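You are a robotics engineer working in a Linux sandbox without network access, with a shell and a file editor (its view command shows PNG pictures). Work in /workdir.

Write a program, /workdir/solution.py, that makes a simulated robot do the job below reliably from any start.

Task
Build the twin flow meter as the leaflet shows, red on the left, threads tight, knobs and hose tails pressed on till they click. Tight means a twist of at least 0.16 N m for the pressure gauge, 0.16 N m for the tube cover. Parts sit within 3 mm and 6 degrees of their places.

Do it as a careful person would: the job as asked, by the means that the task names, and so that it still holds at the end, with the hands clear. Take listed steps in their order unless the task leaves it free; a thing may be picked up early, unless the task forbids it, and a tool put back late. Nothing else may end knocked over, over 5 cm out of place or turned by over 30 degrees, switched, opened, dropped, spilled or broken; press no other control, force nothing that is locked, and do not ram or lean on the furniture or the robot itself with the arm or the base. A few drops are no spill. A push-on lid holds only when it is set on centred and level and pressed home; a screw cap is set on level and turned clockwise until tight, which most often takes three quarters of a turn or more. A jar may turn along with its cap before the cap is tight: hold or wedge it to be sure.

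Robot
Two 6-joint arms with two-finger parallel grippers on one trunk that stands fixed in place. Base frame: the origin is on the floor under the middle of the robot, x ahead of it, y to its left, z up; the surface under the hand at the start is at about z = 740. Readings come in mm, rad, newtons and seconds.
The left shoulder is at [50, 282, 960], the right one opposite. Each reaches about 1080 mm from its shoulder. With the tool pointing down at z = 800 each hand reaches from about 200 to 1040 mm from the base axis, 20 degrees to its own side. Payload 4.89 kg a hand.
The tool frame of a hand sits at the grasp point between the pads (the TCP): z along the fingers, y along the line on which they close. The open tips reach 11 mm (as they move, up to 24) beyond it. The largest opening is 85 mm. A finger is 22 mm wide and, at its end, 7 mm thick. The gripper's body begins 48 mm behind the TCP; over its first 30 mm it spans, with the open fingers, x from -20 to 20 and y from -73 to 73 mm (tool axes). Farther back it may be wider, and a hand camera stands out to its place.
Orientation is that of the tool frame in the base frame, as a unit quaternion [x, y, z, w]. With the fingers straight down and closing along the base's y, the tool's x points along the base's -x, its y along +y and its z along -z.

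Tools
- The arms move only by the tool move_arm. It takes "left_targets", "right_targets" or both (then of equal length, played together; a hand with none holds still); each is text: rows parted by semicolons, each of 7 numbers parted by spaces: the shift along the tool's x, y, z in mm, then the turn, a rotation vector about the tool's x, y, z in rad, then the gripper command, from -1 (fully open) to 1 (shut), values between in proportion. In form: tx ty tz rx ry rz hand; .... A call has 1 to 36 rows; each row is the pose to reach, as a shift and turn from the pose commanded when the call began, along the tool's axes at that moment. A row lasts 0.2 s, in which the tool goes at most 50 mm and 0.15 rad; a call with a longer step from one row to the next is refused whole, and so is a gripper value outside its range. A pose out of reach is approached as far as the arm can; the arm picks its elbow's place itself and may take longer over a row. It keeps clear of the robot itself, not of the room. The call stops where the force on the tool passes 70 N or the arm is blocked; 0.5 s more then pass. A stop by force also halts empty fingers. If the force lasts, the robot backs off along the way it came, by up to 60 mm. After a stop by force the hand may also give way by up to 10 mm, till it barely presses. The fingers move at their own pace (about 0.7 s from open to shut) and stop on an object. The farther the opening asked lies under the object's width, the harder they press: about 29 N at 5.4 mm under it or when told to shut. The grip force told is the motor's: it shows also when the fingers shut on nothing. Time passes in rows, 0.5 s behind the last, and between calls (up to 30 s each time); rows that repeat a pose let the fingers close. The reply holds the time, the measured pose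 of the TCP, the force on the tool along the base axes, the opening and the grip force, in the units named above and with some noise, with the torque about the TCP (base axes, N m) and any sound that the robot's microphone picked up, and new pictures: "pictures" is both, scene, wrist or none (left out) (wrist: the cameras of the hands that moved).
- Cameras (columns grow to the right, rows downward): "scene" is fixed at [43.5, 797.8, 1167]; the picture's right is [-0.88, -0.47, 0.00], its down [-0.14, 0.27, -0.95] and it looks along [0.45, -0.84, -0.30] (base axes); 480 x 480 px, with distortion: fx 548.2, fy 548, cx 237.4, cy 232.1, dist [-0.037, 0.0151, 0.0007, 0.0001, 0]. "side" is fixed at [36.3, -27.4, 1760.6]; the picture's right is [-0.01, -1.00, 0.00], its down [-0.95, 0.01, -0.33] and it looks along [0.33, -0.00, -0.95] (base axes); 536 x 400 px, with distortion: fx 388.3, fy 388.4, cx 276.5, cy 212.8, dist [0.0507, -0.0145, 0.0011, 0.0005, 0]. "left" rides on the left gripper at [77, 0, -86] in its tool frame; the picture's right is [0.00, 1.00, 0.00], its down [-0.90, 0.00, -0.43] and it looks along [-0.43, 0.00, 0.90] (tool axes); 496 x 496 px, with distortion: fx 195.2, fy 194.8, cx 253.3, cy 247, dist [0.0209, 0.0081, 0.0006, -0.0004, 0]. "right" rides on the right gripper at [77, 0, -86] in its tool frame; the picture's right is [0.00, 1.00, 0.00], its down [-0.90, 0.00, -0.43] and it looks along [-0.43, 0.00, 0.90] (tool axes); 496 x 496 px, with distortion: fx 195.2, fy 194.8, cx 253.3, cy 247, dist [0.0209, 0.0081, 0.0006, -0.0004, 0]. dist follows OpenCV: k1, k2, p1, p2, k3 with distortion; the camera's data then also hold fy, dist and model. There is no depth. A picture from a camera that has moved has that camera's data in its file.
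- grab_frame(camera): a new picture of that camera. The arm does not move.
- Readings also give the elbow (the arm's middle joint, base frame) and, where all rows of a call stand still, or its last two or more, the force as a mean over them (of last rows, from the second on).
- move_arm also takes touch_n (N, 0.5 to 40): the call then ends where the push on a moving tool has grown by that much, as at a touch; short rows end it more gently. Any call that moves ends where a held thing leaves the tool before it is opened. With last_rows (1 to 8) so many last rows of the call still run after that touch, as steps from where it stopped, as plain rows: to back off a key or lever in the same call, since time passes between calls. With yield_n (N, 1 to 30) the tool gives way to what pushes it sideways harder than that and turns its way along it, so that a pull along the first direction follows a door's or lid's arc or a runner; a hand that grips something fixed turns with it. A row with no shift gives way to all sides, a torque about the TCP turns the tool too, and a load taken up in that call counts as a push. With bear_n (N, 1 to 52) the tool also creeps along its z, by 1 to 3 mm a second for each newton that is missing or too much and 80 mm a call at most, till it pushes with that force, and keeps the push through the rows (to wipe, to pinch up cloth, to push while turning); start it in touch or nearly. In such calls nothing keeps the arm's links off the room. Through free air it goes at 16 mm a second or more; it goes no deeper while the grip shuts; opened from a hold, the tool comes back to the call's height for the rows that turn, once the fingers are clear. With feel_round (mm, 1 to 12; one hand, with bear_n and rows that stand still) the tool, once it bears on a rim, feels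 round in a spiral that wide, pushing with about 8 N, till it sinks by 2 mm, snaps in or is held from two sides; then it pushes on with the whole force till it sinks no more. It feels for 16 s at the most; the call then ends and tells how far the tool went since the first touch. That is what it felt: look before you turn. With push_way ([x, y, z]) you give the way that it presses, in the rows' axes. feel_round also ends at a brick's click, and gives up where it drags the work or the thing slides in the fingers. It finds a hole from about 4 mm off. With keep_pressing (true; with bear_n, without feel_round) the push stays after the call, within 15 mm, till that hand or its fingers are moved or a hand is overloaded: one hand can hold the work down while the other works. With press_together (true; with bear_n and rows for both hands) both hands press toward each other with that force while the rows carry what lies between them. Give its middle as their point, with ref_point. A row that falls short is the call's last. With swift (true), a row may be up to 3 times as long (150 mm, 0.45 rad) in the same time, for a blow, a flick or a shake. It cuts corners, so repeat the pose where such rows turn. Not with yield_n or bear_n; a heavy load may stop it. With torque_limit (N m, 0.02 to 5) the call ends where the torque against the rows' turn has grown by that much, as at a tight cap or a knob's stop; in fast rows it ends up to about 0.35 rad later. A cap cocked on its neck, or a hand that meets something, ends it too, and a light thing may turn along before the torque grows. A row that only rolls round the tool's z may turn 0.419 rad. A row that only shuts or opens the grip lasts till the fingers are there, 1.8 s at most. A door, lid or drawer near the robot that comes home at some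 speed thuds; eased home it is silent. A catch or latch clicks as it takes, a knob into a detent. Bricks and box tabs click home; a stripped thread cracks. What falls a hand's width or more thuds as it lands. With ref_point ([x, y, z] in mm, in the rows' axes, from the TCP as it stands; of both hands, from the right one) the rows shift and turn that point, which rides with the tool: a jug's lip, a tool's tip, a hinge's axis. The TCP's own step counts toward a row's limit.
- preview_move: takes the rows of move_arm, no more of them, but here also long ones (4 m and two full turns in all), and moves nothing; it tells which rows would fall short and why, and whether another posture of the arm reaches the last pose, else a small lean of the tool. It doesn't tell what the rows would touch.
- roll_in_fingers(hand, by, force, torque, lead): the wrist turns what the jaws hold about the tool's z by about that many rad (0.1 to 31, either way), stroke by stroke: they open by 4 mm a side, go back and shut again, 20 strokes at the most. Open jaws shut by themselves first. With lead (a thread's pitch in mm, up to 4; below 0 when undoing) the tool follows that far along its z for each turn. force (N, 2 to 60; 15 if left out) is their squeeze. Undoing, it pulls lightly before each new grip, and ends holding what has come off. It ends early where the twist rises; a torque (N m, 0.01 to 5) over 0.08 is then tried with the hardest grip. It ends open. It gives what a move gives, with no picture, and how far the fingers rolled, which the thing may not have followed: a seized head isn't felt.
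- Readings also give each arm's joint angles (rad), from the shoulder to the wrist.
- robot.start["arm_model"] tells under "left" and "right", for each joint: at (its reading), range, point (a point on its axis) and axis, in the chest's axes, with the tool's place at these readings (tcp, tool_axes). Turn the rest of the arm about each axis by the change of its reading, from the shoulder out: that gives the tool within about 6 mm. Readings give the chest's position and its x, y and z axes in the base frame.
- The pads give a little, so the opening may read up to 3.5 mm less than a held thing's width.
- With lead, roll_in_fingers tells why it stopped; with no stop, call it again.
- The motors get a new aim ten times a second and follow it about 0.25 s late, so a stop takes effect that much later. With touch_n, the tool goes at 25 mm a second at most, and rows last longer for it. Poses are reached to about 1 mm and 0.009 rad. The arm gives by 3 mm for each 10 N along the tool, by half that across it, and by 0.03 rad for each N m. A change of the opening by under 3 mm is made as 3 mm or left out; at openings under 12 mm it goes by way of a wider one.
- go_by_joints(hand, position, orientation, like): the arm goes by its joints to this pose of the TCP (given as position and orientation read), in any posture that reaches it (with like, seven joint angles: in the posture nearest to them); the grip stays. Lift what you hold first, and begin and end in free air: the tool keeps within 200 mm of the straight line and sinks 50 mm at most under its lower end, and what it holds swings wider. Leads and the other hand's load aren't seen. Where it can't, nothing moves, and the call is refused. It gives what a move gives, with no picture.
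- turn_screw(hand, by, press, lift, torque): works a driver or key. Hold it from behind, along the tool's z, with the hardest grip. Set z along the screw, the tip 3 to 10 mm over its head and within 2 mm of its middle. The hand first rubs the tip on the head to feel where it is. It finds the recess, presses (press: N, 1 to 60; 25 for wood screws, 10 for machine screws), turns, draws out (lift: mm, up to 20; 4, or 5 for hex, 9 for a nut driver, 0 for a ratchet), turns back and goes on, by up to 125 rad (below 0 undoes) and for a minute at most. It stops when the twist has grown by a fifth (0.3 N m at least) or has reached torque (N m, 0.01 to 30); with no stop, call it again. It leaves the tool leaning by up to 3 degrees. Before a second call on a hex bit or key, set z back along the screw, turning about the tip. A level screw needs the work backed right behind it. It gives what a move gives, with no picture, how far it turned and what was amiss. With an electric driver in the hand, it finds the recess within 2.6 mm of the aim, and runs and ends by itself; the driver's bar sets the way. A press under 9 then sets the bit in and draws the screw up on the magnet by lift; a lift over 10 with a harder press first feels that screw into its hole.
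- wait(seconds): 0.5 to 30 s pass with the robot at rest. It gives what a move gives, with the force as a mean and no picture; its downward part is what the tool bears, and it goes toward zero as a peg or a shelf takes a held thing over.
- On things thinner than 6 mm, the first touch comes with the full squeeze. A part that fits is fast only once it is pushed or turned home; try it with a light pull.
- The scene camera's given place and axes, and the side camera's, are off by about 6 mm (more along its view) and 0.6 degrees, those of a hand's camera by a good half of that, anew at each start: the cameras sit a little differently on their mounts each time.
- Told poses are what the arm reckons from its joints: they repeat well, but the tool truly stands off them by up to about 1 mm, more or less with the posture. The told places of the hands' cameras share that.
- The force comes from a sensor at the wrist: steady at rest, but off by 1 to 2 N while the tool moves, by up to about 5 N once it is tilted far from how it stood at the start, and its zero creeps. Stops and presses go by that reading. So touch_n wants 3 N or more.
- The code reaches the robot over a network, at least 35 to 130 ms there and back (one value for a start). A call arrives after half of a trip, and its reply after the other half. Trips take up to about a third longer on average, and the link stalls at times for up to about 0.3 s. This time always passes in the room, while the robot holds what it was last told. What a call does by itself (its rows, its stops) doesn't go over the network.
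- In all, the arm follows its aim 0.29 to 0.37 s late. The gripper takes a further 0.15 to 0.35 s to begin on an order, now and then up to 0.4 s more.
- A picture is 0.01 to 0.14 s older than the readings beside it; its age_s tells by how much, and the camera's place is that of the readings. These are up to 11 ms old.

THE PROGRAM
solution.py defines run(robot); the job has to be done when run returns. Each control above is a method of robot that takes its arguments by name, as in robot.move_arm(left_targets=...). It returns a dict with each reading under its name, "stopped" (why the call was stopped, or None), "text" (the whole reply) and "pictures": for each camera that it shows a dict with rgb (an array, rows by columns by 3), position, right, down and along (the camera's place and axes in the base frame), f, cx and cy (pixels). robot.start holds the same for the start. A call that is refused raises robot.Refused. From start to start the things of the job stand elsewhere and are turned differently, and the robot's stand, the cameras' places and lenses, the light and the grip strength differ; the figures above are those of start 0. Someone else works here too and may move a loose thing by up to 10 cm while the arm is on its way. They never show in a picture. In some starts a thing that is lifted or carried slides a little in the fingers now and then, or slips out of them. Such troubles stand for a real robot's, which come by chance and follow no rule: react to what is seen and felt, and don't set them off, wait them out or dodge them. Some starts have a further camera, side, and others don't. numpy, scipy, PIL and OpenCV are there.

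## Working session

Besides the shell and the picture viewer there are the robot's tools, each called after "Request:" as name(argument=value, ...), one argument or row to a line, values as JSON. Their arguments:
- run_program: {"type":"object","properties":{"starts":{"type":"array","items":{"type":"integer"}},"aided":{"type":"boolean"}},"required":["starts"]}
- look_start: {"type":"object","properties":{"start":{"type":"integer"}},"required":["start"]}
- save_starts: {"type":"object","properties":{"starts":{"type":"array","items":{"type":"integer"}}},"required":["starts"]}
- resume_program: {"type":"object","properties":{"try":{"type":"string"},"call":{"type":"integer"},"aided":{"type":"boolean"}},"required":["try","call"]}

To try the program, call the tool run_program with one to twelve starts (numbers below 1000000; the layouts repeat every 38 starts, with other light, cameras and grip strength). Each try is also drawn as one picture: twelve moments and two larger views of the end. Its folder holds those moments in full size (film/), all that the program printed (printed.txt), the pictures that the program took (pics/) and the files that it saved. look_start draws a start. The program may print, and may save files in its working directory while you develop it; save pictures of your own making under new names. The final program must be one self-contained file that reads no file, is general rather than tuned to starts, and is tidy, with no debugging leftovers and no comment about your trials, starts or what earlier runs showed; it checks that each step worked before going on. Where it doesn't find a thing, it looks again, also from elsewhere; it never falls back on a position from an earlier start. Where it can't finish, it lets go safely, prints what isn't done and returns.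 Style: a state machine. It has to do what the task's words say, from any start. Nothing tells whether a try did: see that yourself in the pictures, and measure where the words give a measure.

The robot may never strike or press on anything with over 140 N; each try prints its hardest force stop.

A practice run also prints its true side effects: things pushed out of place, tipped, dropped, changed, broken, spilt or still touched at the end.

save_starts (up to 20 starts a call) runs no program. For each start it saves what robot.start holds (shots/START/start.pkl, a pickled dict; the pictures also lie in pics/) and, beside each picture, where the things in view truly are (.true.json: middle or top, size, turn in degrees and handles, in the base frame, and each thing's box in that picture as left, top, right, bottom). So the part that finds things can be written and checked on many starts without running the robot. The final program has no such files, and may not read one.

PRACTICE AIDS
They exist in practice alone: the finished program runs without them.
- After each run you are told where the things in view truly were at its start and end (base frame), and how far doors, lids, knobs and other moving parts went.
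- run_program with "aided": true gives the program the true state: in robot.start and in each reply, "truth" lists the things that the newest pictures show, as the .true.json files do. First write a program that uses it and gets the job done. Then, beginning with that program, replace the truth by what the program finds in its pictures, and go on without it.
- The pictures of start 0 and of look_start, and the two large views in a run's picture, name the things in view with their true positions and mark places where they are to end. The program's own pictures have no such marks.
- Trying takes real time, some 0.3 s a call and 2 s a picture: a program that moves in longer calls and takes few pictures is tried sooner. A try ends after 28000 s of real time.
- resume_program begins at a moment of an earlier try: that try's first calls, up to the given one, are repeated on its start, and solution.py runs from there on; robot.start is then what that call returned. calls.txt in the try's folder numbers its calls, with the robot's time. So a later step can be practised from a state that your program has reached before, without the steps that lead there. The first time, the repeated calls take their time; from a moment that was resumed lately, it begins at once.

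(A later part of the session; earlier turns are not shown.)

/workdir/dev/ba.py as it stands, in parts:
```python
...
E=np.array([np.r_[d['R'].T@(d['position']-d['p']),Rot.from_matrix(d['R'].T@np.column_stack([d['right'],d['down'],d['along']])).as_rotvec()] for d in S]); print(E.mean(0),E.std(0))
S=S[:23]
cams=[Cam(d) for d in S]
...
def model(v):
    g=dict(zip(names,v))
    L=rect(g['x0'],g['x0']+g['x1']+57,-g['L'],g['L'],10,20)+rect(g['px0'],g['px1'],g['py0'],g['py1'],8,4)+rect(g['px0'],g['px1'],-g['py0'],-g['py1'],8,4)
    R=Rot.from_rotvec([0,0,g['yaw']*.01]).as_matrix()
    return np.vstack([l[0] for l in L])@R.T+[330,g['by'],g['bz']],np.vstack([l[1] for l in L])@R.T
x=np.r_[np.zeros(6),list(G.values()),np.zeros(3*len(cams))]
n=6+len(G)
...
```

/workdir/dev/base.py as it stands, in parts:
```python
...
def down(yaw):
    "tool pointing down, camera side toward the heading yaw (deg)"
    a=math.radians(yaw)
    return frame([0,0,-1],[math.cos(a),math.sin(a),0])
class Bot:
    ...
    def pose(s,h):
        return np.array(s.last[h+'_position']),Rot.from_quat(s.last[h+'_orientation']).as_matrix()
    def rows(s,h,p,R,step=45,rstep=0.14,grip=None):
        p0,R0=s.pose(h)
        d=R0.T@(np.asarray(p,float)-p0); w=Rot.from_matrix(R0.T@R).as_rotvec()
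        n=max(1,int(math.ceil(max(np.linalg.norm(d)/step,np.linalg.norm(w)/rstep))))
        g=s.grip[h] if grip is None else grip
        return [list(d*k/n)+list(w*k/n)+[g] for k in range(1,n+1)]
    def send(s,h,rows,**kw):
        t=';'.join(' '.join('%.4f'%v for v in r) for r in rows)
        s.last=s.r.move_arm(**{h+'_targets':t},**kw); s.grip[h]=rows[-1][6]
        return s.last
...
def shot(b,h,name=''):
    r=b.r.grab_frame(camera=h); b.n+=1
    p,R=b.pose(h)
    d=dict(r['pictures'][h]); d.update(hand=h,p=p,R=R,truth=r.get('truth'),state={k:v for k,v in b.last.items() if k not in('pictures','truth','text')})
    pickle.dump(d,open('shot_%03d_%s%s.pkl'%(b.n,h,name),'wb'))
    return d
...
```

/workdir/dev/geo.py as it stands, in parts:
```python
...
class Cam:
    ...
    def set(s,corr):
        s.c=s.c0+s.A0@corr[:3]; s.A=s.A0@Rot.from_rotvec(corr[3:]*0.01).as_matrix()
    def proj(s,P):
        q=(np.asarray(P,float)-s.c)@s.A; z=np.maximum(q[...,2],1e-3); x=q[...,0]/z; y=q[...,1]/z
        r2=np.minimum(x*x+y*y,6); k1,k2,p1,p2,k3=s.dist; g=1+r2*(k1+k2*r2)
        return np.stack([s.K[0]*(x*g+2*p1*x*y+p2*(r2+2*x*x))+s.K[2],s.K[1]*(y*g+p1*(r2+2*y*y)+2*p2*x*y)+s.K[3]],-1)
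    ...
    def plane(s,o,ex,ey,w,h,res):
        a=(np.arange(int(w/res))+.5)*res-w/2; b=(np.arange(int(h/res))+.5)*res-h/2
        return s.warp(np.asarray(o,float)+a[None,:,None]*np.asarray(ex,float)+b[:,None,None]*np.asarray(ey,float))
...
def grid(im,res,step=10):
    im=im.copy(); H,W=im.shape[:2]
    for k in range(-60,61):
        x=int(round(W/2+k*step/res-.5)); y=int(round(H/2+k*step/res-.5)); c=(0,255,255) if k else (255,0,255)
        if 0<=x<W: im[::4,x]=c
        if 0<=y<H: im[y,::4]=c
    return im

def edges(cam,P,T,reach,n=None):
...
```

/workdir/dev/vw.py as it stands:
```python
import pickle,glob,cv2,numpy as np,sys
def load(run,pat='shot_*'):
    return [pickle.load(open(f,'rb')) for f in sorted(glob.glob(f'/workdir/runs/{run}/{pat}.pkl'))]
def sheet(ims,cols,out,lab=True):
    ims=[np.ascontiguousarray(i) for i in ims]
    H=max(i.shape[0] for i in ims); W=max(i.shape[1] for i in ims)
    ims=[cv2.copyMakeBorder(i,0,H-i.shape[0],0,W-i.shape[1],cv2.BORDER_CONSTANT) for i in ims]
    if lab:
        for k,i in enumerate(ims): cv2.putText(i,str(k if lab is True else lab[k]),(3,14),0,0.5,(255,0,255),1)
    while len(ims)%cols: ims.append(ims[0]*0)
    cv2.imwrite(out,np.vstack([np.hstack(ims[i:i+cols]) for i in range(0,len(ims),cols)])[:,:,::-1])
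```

```bash
cd /workdir/dev; cat > ba2.py <<'E'
exec(open('ba.py').read().split("x=np.r_[np.zeros(6)")[0].replace("S=S[:23]","S=[d for i,d in enumerate(S[:23]) if i not in (19,)]"))
x0=pickle.load(open('ba0.pkl','rb'))
n=6+len(G); x0[6]=0
K0=cams[0].K
x=np.r_[x0[:n],np.zeros(3),np.zeros(6*len(cams))]
def setc(x):
    for i,c in enumerate(cams):
        e=x[n+3+6*i:n+9+6*i]
        c.set(x[:6]); c.c=c.c+e[:3]; c.A=Rot.from_rotvec(e[3:]*0.003).as_matrix()@c.A
        c.K=(K0[0]+x[n],K0[1]+x[n],K0[2]+x[n+1],K0[3]+x[n+2])
for free in (0,1):
  for reach in (3,2,2):
    setc(x); P,T=model(x[6:n]); M=[edges(c,P,T,reach) for c in cams]
    def f(x):
        setc(x); P,T=model(x[6:n])
        return np.concatenate([(((c.proj(P)-m[1])*m[0]).sum(1))[m[2]] for c,m in zip(cams,M)]+[x[n+3:]*.7,x[6:7],x[n:n+3]*(0.01 if free else 100)])
    r=least_squares(f,x,loss='cauchy',f_scale=.3,max_nfev=8); x=r.x
  print(reach,np.median(abs(r.fun[:-len(cams)*6])),x[:6].round(2),x[n:n+3].round(2),dict(zip(names,x[6:n].round(2).tolist())))
  print(x[n+3:].reshape(-1,6).std(0).round(2))
  if not free: pickle.dump(x,open('ba1.pkl','wb'))
E
python3 ba2.py; python3 -c "
from vw import *
from geo import *
S=load('004_start0')
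for d in S[:8]: print(d['state']['left_position'],d['state']['left_orientation'],d['position'],d['along'],d['state']['left_joint angles'])"
```

```text
[ 76.92017349  -0.27076758 -85.52938518  -0.34804634  -0.34928532
   1.54232826] [0.3488182  0.38208469 0.22147204 0.00154805 0.00112285 0.00104662]
2 0.10979886071344772 [-1.53  3.22 10.21  0.19  0.24 -0.57] [ 0. -0. -0.] {'bx': 0.0, 'by': -50.67, 'bz': 782.4, 'yaw': -0.2, 'L': 104.0, 'x0': -57.22, 'x1': 36.5, 'px0': -52.3, 'px1': -26.67, 'py0': 10.15, 'py1': 21.89}
[0.19 0.19 0.48 1.   0.4  0.47]
2 0.10793323117366962 [-1.95  2.36 11.04  0.32  0.22 -0.63] [-0.08 -0.5  -0.88] {'bx': -0.0, 'by': -50.74, 'bz': 781.53, 'yaw': -0.12, 'L': 104.11, 'x0': -57.29, 'x1': 36.6, 'px0': -52.34, 'px1': -26.7, 'py0': 10.16, 'py1': 21.9}
[0.2  0.2  0.51 1.32 0.47 0.42]
[329.3, -50.3, 871.2] [0.0, 1.0, 0.0, 0.0] [252.6 -50.9 956.7] [ 0.4296 -0.0013 -0.903 ] [0.801, 0.3, 0.0, 1.97, 2.271, 1.571, 0.801]
[330.4, -50.2, 869.2] [0.383, 0.924, -0.001, 0.0] [275.7   3.9 955. ] [ 0.3032 -0.3067 -0.9022] [0.799, 0.304, 0.0, 1.972, 2.276, 1.569, 0.012]
[330.3, -50.2, 870.2] [0.706, 0.708, -0.001, -0.001] [329.9  26.4 955.6] [-0.0013 -0.4322 -0.9018] [0.798, 0.302, 0.0, 1.97, 2.272, 1.569, -0.77]
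[330.3, -50.2, 870.3] [0.925, 0.381, -0.001, -0.001] [384.5   3.4 955.7] [-0.3084 -0.3035 -0.9015] [0.799, 0.304, 0.0, 1.969, 2.269, 1.569, -1.56]
[329.9, -49.8, 870.0] [1.0, 0.002, 0.003, 0.001] [405.9 -49.9 955.9] [-0.4255 -0.0036 -0.905 ] [0.801, 0.3, 0.0, 1.977, 2.283, 1.574, -2.339]
[329.7, -49.5, 919.6] [0.925, 0.38, 0.001, -0.001] [ 384.3    3.7 1005.3] [-0.3069 -0.3018 -0.9026] [0.799, 0.227, 0.0, 1.916, 2.14, 1.573, -1.562]
[330.1, -50.1, 919.8] [0.381, 0.924, 0.0, -0.001] [ 275.3    3.8 1005.5] [ 0.3032 -0.3041 -0.9031] [0.799, 0.227, 0.0, 1.915, 2.14, 1.571, 0.017]
[329.8, -50.0, 920.6] [-0.382, 0.924, 0.0, -0.001] [ 275.2 -104.6 1006.2] [ 0.3026  0.3019 -0.904 ] [0.799, 0.227, 0.0, 1.915, 2.138, 1.569, 1.581]
```

```bash
cd /workdir/dev; cat > ba3.py <<'E'
exec(open('ba2.py').read().split("for free in")[0])
x=pickle.load(open('ba1.pkl','rb')); setc(x)
g=dict(zip(names,x[6:n])); O=np.array([330+g['x0']+(g['x1']+57)/2,g['by'],g['bz']]); RB=Rot.from_rotvec([0,0,g['yaw']*.01]).as_matrix()
print('O',O,'halfx',(g['x1']+57)/2,'patch',g['px0']+330-O[0],g['px1']+330-O[0])
def circ(v):
    a=np.linspace(0,2*np.pi,24,endpoint=False)
    return O+(np.array(v[:3])+v[3]*np.c_[np.cos(a),np.sin(a),0*a])@RB.T,np.c_[-np.sin(a),np.cos(a),0*a]
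def fit(name,v,far,reaches=(3,2,1.5,1.5)):
    v=np.array(v,float)
    for reach in reaches:
        P,T=circ(v); M=[]
        for c in cams:
            nr,q,ok=edges(c,P,T,reach)
            rad=P-P.mean(0); side=(rad*(c.c-P))[:,:2].sum(1)/v[3]/np.linalg.norm(c.c-P,axis=1)
            if far==1: ok&=side<0.05
            if far==-1: ok&=side>-0.05
            M.append((nr,q,ok))
        f=lambda v:np.concatenate([(((c.proj(circ(v)[0])-m[1])*m[0]).sum(1))[m[2]] for c,m in zip(cams,M)])
        r=least_squares(f,v,loss='cauchy',f_scale=.3); v=r.x
    print(name,v.round(2),np.median(abs(r.fun)).round(2),len(r.fun))
if __name__=='__main__':
  for s in (1,-1):
    fit('ring out',[22,68*s,12,14],1); fit('ring in',[22,68*s,12,10],0)
    fit('sock out',[-27,88*s,16,10],1); fit('sock in',[-27,88*s,16,5.5],0)
    fit('stem',[-28,45*s,20,3],1)
  fit('port out',[22,0,34,10],1); fit('port in',[22,0,34,6],0)
  for s in (1,-1):
    fit('tailholder in',[60,143*s,-22,5],0); fit('tailholder out',[60,143*s,-22,9],1)
    fit('coverpeg',[120,175*s,-22,14],1)
  fit('gaugeholder in',[125,0,-22,6.5],0); fit('gaugeholder out',[125,0,-22,11],1)
  ims=[cams[i].plane(O+[0,0,z],[0,-1,0],[-1,0,0],230,120,.25) for i,z in ((15,12),(14,16))]
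  ims+=[cams[i].plane(O+[-28,45,10],[0,-1,0],[0,0,-1],230,120,.25) for i in (17,)]
  ims+=[cams[i].plane(O+[0,88,10],[-1,0,0],[0,0,-1],230,120,.25) for i in (19,)]
  sheet([grid(i,.25) for i in ims],2,'/tmp/a.png')
E
python3 ba3.py
```

```text
[ 76.92017349  -0.27076758 -85.52938518  -0.34804634  -0.34928532
   1.54232826] [0.3488182  0.38208469 0.22147204 0.00154805 0.00112285 0.00104662]
O [319.53575877 -50.6720019  782.39550949] halfx 46.751986194407166 patch -41.83306583326652 -16.203471294103224
ring out [23.71 66.1  11.46 13.93] 0.35 223
ring in [23.94 65.96 11.74  9.68] 0.3 429
sock out [-27.95  87.86  16.84   9.27] 0.32 229
sock in [-28.    87.71  16.2    5.34] 0.34 409
stem [-27.93  45.1   21.09   1.82] 0.24 216
ring out [ 24.01 -65.92  11.39  14.06] 0.25 158
ring in [ 22.22 -68.02  11.07  11.6 ] 0.66 243
sock out [-27.96 -87.68  17.19   9.17] 0.27 161
sock in [-27.87 -87.86  16.1    5.52] 0.28 286
stem [-27.82 -44.9   21.04   1.81] 0.22 192
port out [19.93  0.09 29.28 11.17] 0.19 171
port in [19.97  0.09 29.71  6.21] 0.16 320
tailholder in [ 59.64 142.74 -19.56   5.17] 0.27 307
tailholder out [ 59.59 142.52 -24.08   9.48] 0.7 110
coverpeg [118.58 174.13 -22.53  12.45] 0.13 23
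tailholder in [  59.99 -142.97  -19.98    5.14] 0.25 231
tailholder out [  60.13 -140.79  -20.65    7.29] 0.49 102
coverpeg [ 117.55 -177.46  -25.28   15.88] 0.13 17
gaugeholder in [125.14   0.24 -22.7    6.03] 0.21 187
gaugeholder out [125.6    0.43 -25.64  10.24] 0.26 70
```

View /tmp/a.png

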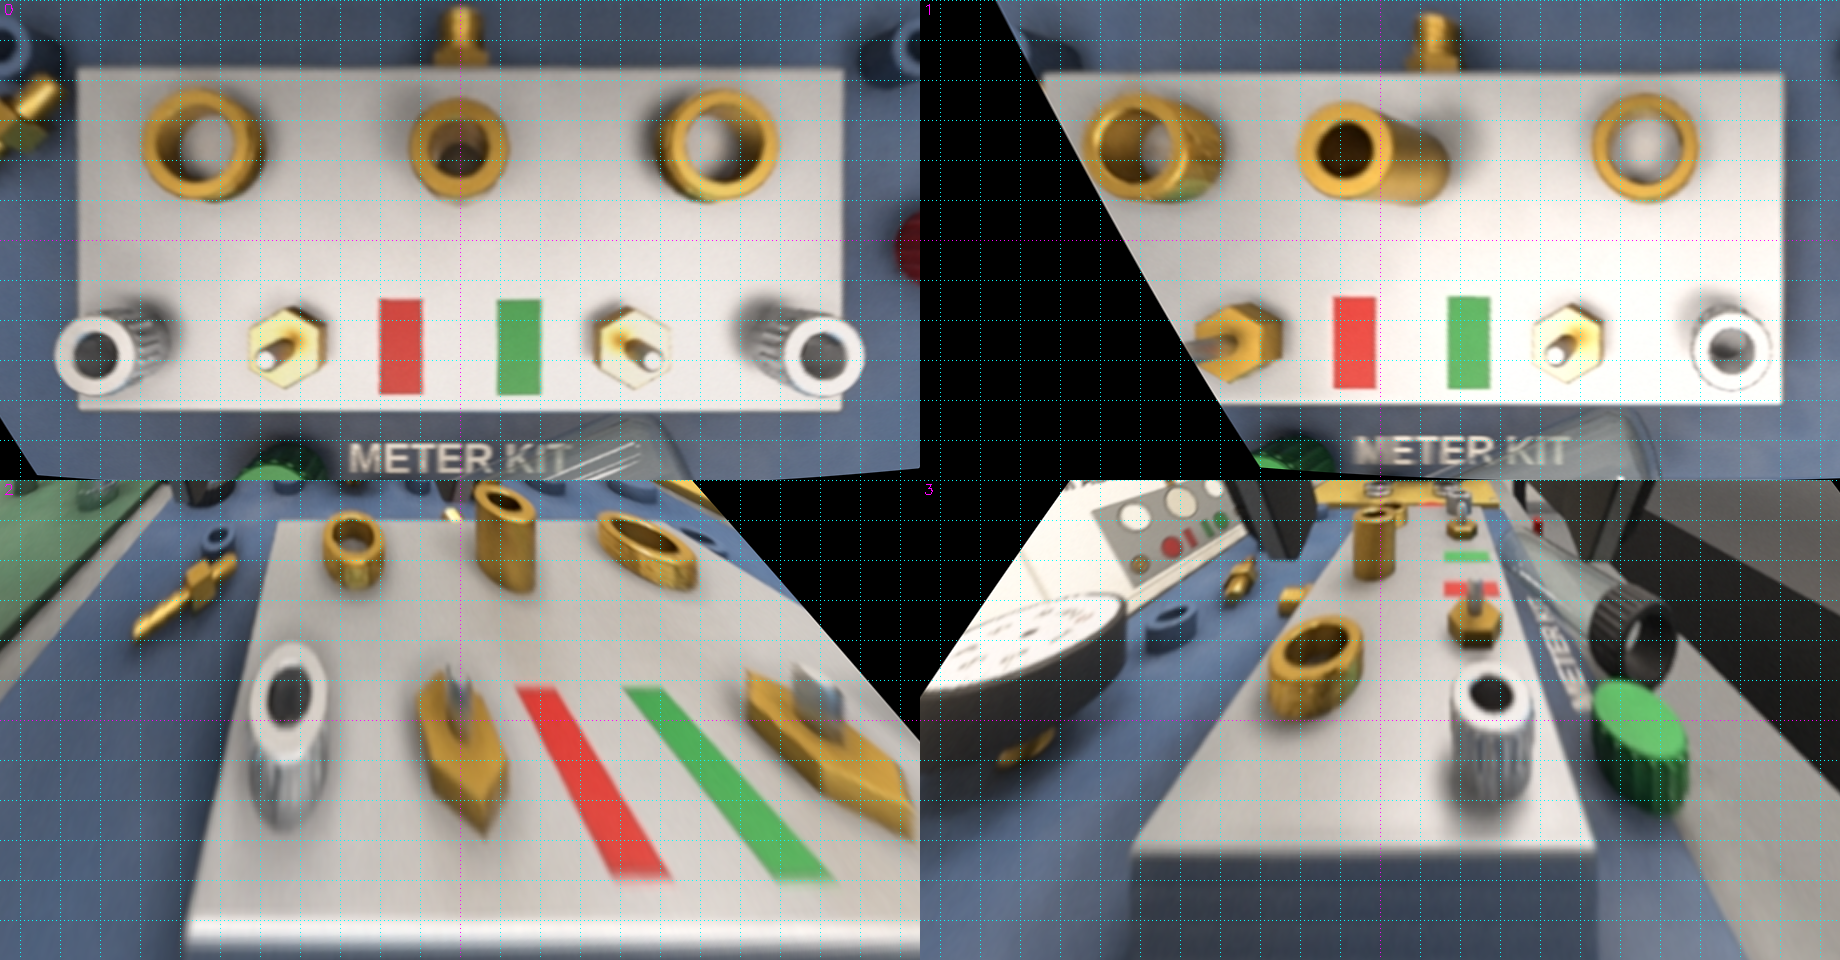

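```bash
cd /workdir
cat >> dev/base.py <<'E'
def tip(w): return 11+math.sqrt(57.5**2-(37-(85.3-w)/2)**2)-44
def gcmd(w): return max(-1,min(1,1-2*w/85))
def brief(b,h,tag=''):
    r=b.last
    extra=[l for l in r['text'].split('\n') if not l.startswith(('left_','right_','chest','time_s'))]
    print(tag,r['time_s'],r[h+'_position'],'F',r[h+'_contact_force'],'T',r[h+'_wrist_torque'],'w',r[h+'_width'],r[h+'_grip_force'],'|',r['stopped'],extra)
def truth(b,name,near=None,cam='side'):
    T=b.r.grab_frame(camera=cam)['truth']
    L=[t for t in T if name in t['name']]
    print('   truth',[(t['name'],t['centre'],t['tilt'],t['yaw']) for t in L])
E
cat > solution.py <<'E'
import sys,os
sys.path.insert(0,'/workdir/dev')
from base import *
import builtins
def run(robot):
    b=Bot(robot); O=np.array([320,0,786.]); h='left'; D=down(180)
    b.go('right',[420,-380,1050],D)
    b.go(h,O+[0,0,130],D)
    for k in range(3):
        b.last=robot.wait(seconds=0.5); print(b.last[h+'_position'],b.last[h+'_orientation'])
    for d in (0,0,0.2,0.2,0.2,0.2,1,-1,5,-5,5,-5,20,-20,20,-20):
        b.send(h,[[0,d,0,0,0,0,-1]]); print(d,b.last[h+'_position'],b.last[h+'_orientation'])
    b.last=robot.wait(seconds=2); print(b.last[h+'_position'],b.last[h+'_orientation'])
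    def go(p,R=D,**kw):
        r=b.send(h,b.rows(h,p,R,kw.pop('step',45),0.14,kw.pop('grip',None)),**kw); return r
    # touch the block top
    go(O+[0,35,40],grip=1); brief(b,h,'above')
    go(O+[0,35,15],step=1,touch_n=3); brief(b,h,'touch')
    b.last=robot.wait(seconds=0.5); brief(b,h,'rest')
    go(O+[0,0,130])
    def pick(c,ztip,w,wo):
        go([c[0],c[1],920],grip=gcmd(wo)); go([c[0],c[1],ztip+tip(w)+15]); go([c[0],c[1],ztip+tip(w)]); brief(b,h,'at')
        b.send(h,[[0]*6+[1]]); brief(b,h,'shut')
    def press(xy,z0,z1,dz=1):
        go([xy[0],xy[1],z0+10]); go([xy[0],xy[1],z0]); brief(b,h,'over')
        for k in range(int((z0-z1)/dz)):
            b.send(h,[[0,0,dz,0,0,0,b.grip[h]]]); brief(b,h,' dn')
            if abs(b.last[h+'_contact_force'][2])>35 or b.last['stopped']: break
    def release(w,z=920):
        b.send(h,[[0]*6+[gcmd(w)]]); p,_=b.pose(h); go([p[0],p[1],z])
    # green knob
    pick([253,235],756,27,45); go([253,235,920]); xy=O[:2]+[-28,-45]; go([*xy,920])
    press(xy,807+6+24+3,786+6+24,2); shot(b,h); release(40); shot(b,h); truth(b,'knob')
    # tail in its holder
    pick([380,143],778,9,30); go([380,143,920]); xy=O[:2]+[-28,88]; go([*xy,920])
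    press(xy,803+26+24.5+3,786+26+22,2); shot(b,h); release(30); shot(b,h); truth(b,'tail')
    # filter
    pick([344,146],760,11,30); go([344,146,920]); xy=O[:2]+[20,0]; go([*xy,920])
    press(xy,816+10+24.5+3,816+10+24.5-8,2); shot(b,h); release(30); shot(b,h); truth(b,'filter')
    # gauge
    pick([445,0],778,50,70); go([445,0,920]); go([*xy,920])
    press(xy,816+24+21+3,816+24+21-12,2); shot(b,h); truth(b,'gauge')
    b.last=robot.roll_in_fingers(hand=h,by=12,force=20,torque=0.22,lead=1.5); brief(b,h,'roll'); truth(b,'gauge')
    b.last=robot.roll_in_fingers(hand=h,by=12,force=20,torque=0.22,lead=1.5); brief(b,h,'roll'); truth(b,'gauge')
    print(b.last[h+'_joint angles'],b.last[h+'_orientation'])
    p,R=b.pose(h); b.grip[h]=gcmd(70); go([p[0],p[1],940],R); b.go(h,[p[0],p[1],940],D)
    # tube
    pick([448,110],812,16,35); go([448,110,940]); xy=O[:2]+[24,66]; go([*xy,940])
    press(xy,798+62+24.5+3,786+62+24.5-2,2); shot(b,h); release(35,950); shot(b,h); truth(b,'flow tube')
    pick([247,11],760,10,30); go([247,11,940]); go([*xy,940])
    press(xy,871+10+24.5+3,871+10+24.5-8,2); shot(b,h); release(30,950); shot(b,h); truth(b,'float')
    pick([440,175],825,35,55); go([440,175,1000]); go([*xy,1000]); shot(b,h)
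    go([*xy,950],step=10,touch_n=4); brief(b,h,'cover')
    press(xy,798+75+23+3,786+75+23-2,2); shot(b,h); truth(b,'cover')
    b.last=robot.roll_in_fingers(hand=h,by=12,force=20,torque=0.22,lead=2); brief(b,h,'roll'); truth(b,'cover')
    b.last=robot.roll_in_fingers(hand=h,by=12,force=20,torque=0.22,lead=2); brief(b,h,'roll'); truth(b,'cover')
    p,R=b.pose(h); b.grip[h]=gcmd(70); go([p[0],p[1],980],R); shot(b,h)
E
```

```text
(no output)
```

Request:
run_program(
  starts=[7],
  aided=true,
)

```text
start 7: the program ran to its end; ended at 344 s after 181 calls; force stops 0; side effects: none; picture: runs/005_start7/film.png
truly, at the start (base frame, mm): sintered filter middle [344.0, 146.0, 759.0], turned 41.0 degrees; flow tube middle [448.0, 110.0, 792.0], turned -90.0 degrees; red float middle [247.0, 11.0, 759.0], turned -143.0 degrees; flow tube middle [448.0, -110.0, 792.0], turned -90.0 degrees; green float middle [468.0, -47.0, 759.0], turned -94.0 degrees; pressure gauge middle [445.0, 0.0, 775.0], turned -90.0 degrees; tube cover middle [440.0, 175.0, 801.0], turned -90.0 degrees; red valve knob middle [219.0, -139.0, 749.0], turned 23.0 degrees; hose tail middle [380.0, 143.0, 775.0], turned -90.0 degrees; tube cover middle [440.0, -175.0, 801.0], turned -90.0 degrees; green valve knob middle [253.0, 235.0, 759.0], turned -98.0 degrees; hose tail middle [353.0, -153.0, 758.0], turned 159.0 degrees; light wall switch middle [686.0, 120.0, 1148.0], turned to 8.0 degrees (shut -8.0, open 8.0); room light switch middle [686.0, 320.0, 1148.0], turned to 8.0 degrees (shut -8.0, open 8.0); push-on nozzle middle [430.0, 260.0, 780.0], turned -90.0 degrees; flow meter leaflet middle [592.0, 0.0, 873.0], turned -90.0 degrees
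truly, at the end (base frame, mm): flow tube middle [344.0, 67.0, 828.0], turned -90.0 degrees; red float middle [345.0, 67.0, 817.0], turned -103.0 degrees; flow tube middle [448.0, -110.0, 792.0], turned -90.0 degrees; green float middle [468.0, -47.0, 759.0], turned -94.0 degrees; pressure gauge middle [341.0, 1.0, 827.0], turned -83.0 degrees; tube cover middle [344.0, 67.0, 838.0], turned -82.0 degrees; red valve knob middle [219.0, -139.0, 749.0], turned 23.0 degrees; hose tail middle [292.0, 88.0, 812.0], turned -89.0 degrees; tube cover middle [440.0, -175.0, 801.0], turned -90.0 degrees; green valve knob middle [259.0, 219.0, 754.0], turned -117.0 degrees; hose tail middle [353.0, -153.0, 758.0], turned 159.0 degrees; flow meter block middle [331.0, 1.0, 783.0], turned -90.0 degrees; retaining knob middle [323.0, -373.0, 836.0], turned -90.0 degrees; retaining knob middle [323.0, -457.0, 836.0], turned -90.0 degrees; rusty drive roll middle [323.0, -373.0, 815.0], turned -90.0 degrees; burnt drive roll middle [323.0, -457.0, 815.0], turned -90.0 degrees
truly, parts that move: light wall switch turns from -8 (shut) to 8 (open) degrees: 8 at the start, 8 to 8 on the way, 8 at the end; room light switch turns from -8 (shut) to 8 (open) degrees: 8 at the start, 8 to 8 on the way, 8 at the end
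bout the tool's z of: [3.316, -2.793]"]
shut 245.6 [440.6, 174.9, 848.7] F [-1.0, 0.6, -0.2] T [-0.1, -0.12, 0.0] w 36.5 31.7 | None ["left joints allow a turn about the tool's z of: [3.316, -2.793]"]
cover 251.3 [343.6, 66.7, 949.3] F [0.2, 0.4, -0.3] T [-0.06, 0.03, 0.02] w 36.5 31.5 | None ["left joints allow a turn about the tool's z of: [3.665, -2.443]"]
over 253.3 [344.6, 67.0, 898.7] F [-0.8, -0.1, 0.5] T [0.01, -0.11, 0.0] w 36.5 31.4 | None ["left joints allow a turn about the tool's z of: [3.665, -2.443]"]
 dn 254.2 [344.7, 66.8, 896.5] F [-0.9, 0.9, -0.3] T [-0.13, -0.14, 0.01] w 36.5 31.4 | None ["left joints allow a turn about the tool's z of: [3.665, -2.443]"]
 dn 255.1 [344.6, 67.2, 894.3] F [-0.9, 0.2, -0.8] T [-0.08, -0.12, 0.01] w 36.5 32.2 | None ["left joints allow a turn about the tool's z of: [3.665, -2.443]"]
 dn 256.0 [344.5, 67.0, 892.4] F [-1.1, 1.0, -0.6] T [-0.18, -0.18, 0.01] w 36.5 31.5 | None ["left joints allow a turn about the tool's z of: [3.665, -2.443]"]
 dn 256.9 [344.7, 66.7, 890.5] F [-0.6, -0.1, -0.5] T [-0.07, -0.09, 0.0] w 36.5 31.9 | None ["left joints allow a turn about the tool's z of: [3.665, -2.443]"]
 dn 257.8 [344.5, 66.9, 889.9] F [-0.8, 1.1, 2.8] T [-0.07, -0.01, 0.0] w 36.5 31.9 | None ["left joints allow a turn about the tool's z of: [3.665, -2.443]"]
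 dn 258.7 [344.5, 66.8, 889.9] F [-1.9, 1.7, 8.1] T [-0.03, 0.0, 0.01] w 36.5 31.9 | None ["left joints allow a turn about the tool's z of: [3.665, -2.443]"]
 dn 259.6 [344.5, 66.8, 889.9] F [-2.8, 2.4, 13.3] T [0.0, 0.07, 0.02] w 36.5 32.0 | None ["left joints allow a turn about the tool's z of: [3.665, -2.443]"]
 dn 260.5 [344.5, 66.8, 889.9] F [-3.8, 3.8, 18.4] T [-0.03, 0.09, 0.02] w 36.5 32.1 | None ["left joints allow a turn about the tool's z of: [3.665, -2.443]"]
   truth [('tube cover', [344.0, 67.0, 842.0], 0, -90.0), ('tube cover', [440.0, -175.0, 801.0], 0, -90.0)]
roll 304.0 [343.9, 66.6, 887.5] F [-0.6, 0.3, 0.0] T [-0.05, -0.1, 0.0] w 54.5 0.0 | None ['fingers rolled: 12.008', 'strokes: 5']
   truth [('tube cover', [344.0, 67.0, 839.0], 0, -57.0), ('tube cover', [440.0, -175.0, 801.0], 0, -90.0)]
roll 343.1 [344.6, 67.4, 886.9] F [-0.5, -0.2, -0.1] T [0.01, -0.07, 0.01] w 54.5 0.1 | the twist at the wrist rose to the torque asked for ['fingers rolled: 6.004', 'strokes: 4', 'stopped: the twist at the wrist rose to the torque asked for']
   truth [('tube cover', [344.0, 67.0, 838.0], 0, -82.0), ('tube cover', [440.0, -175.0, 801.0], 0, -90.0)]
```

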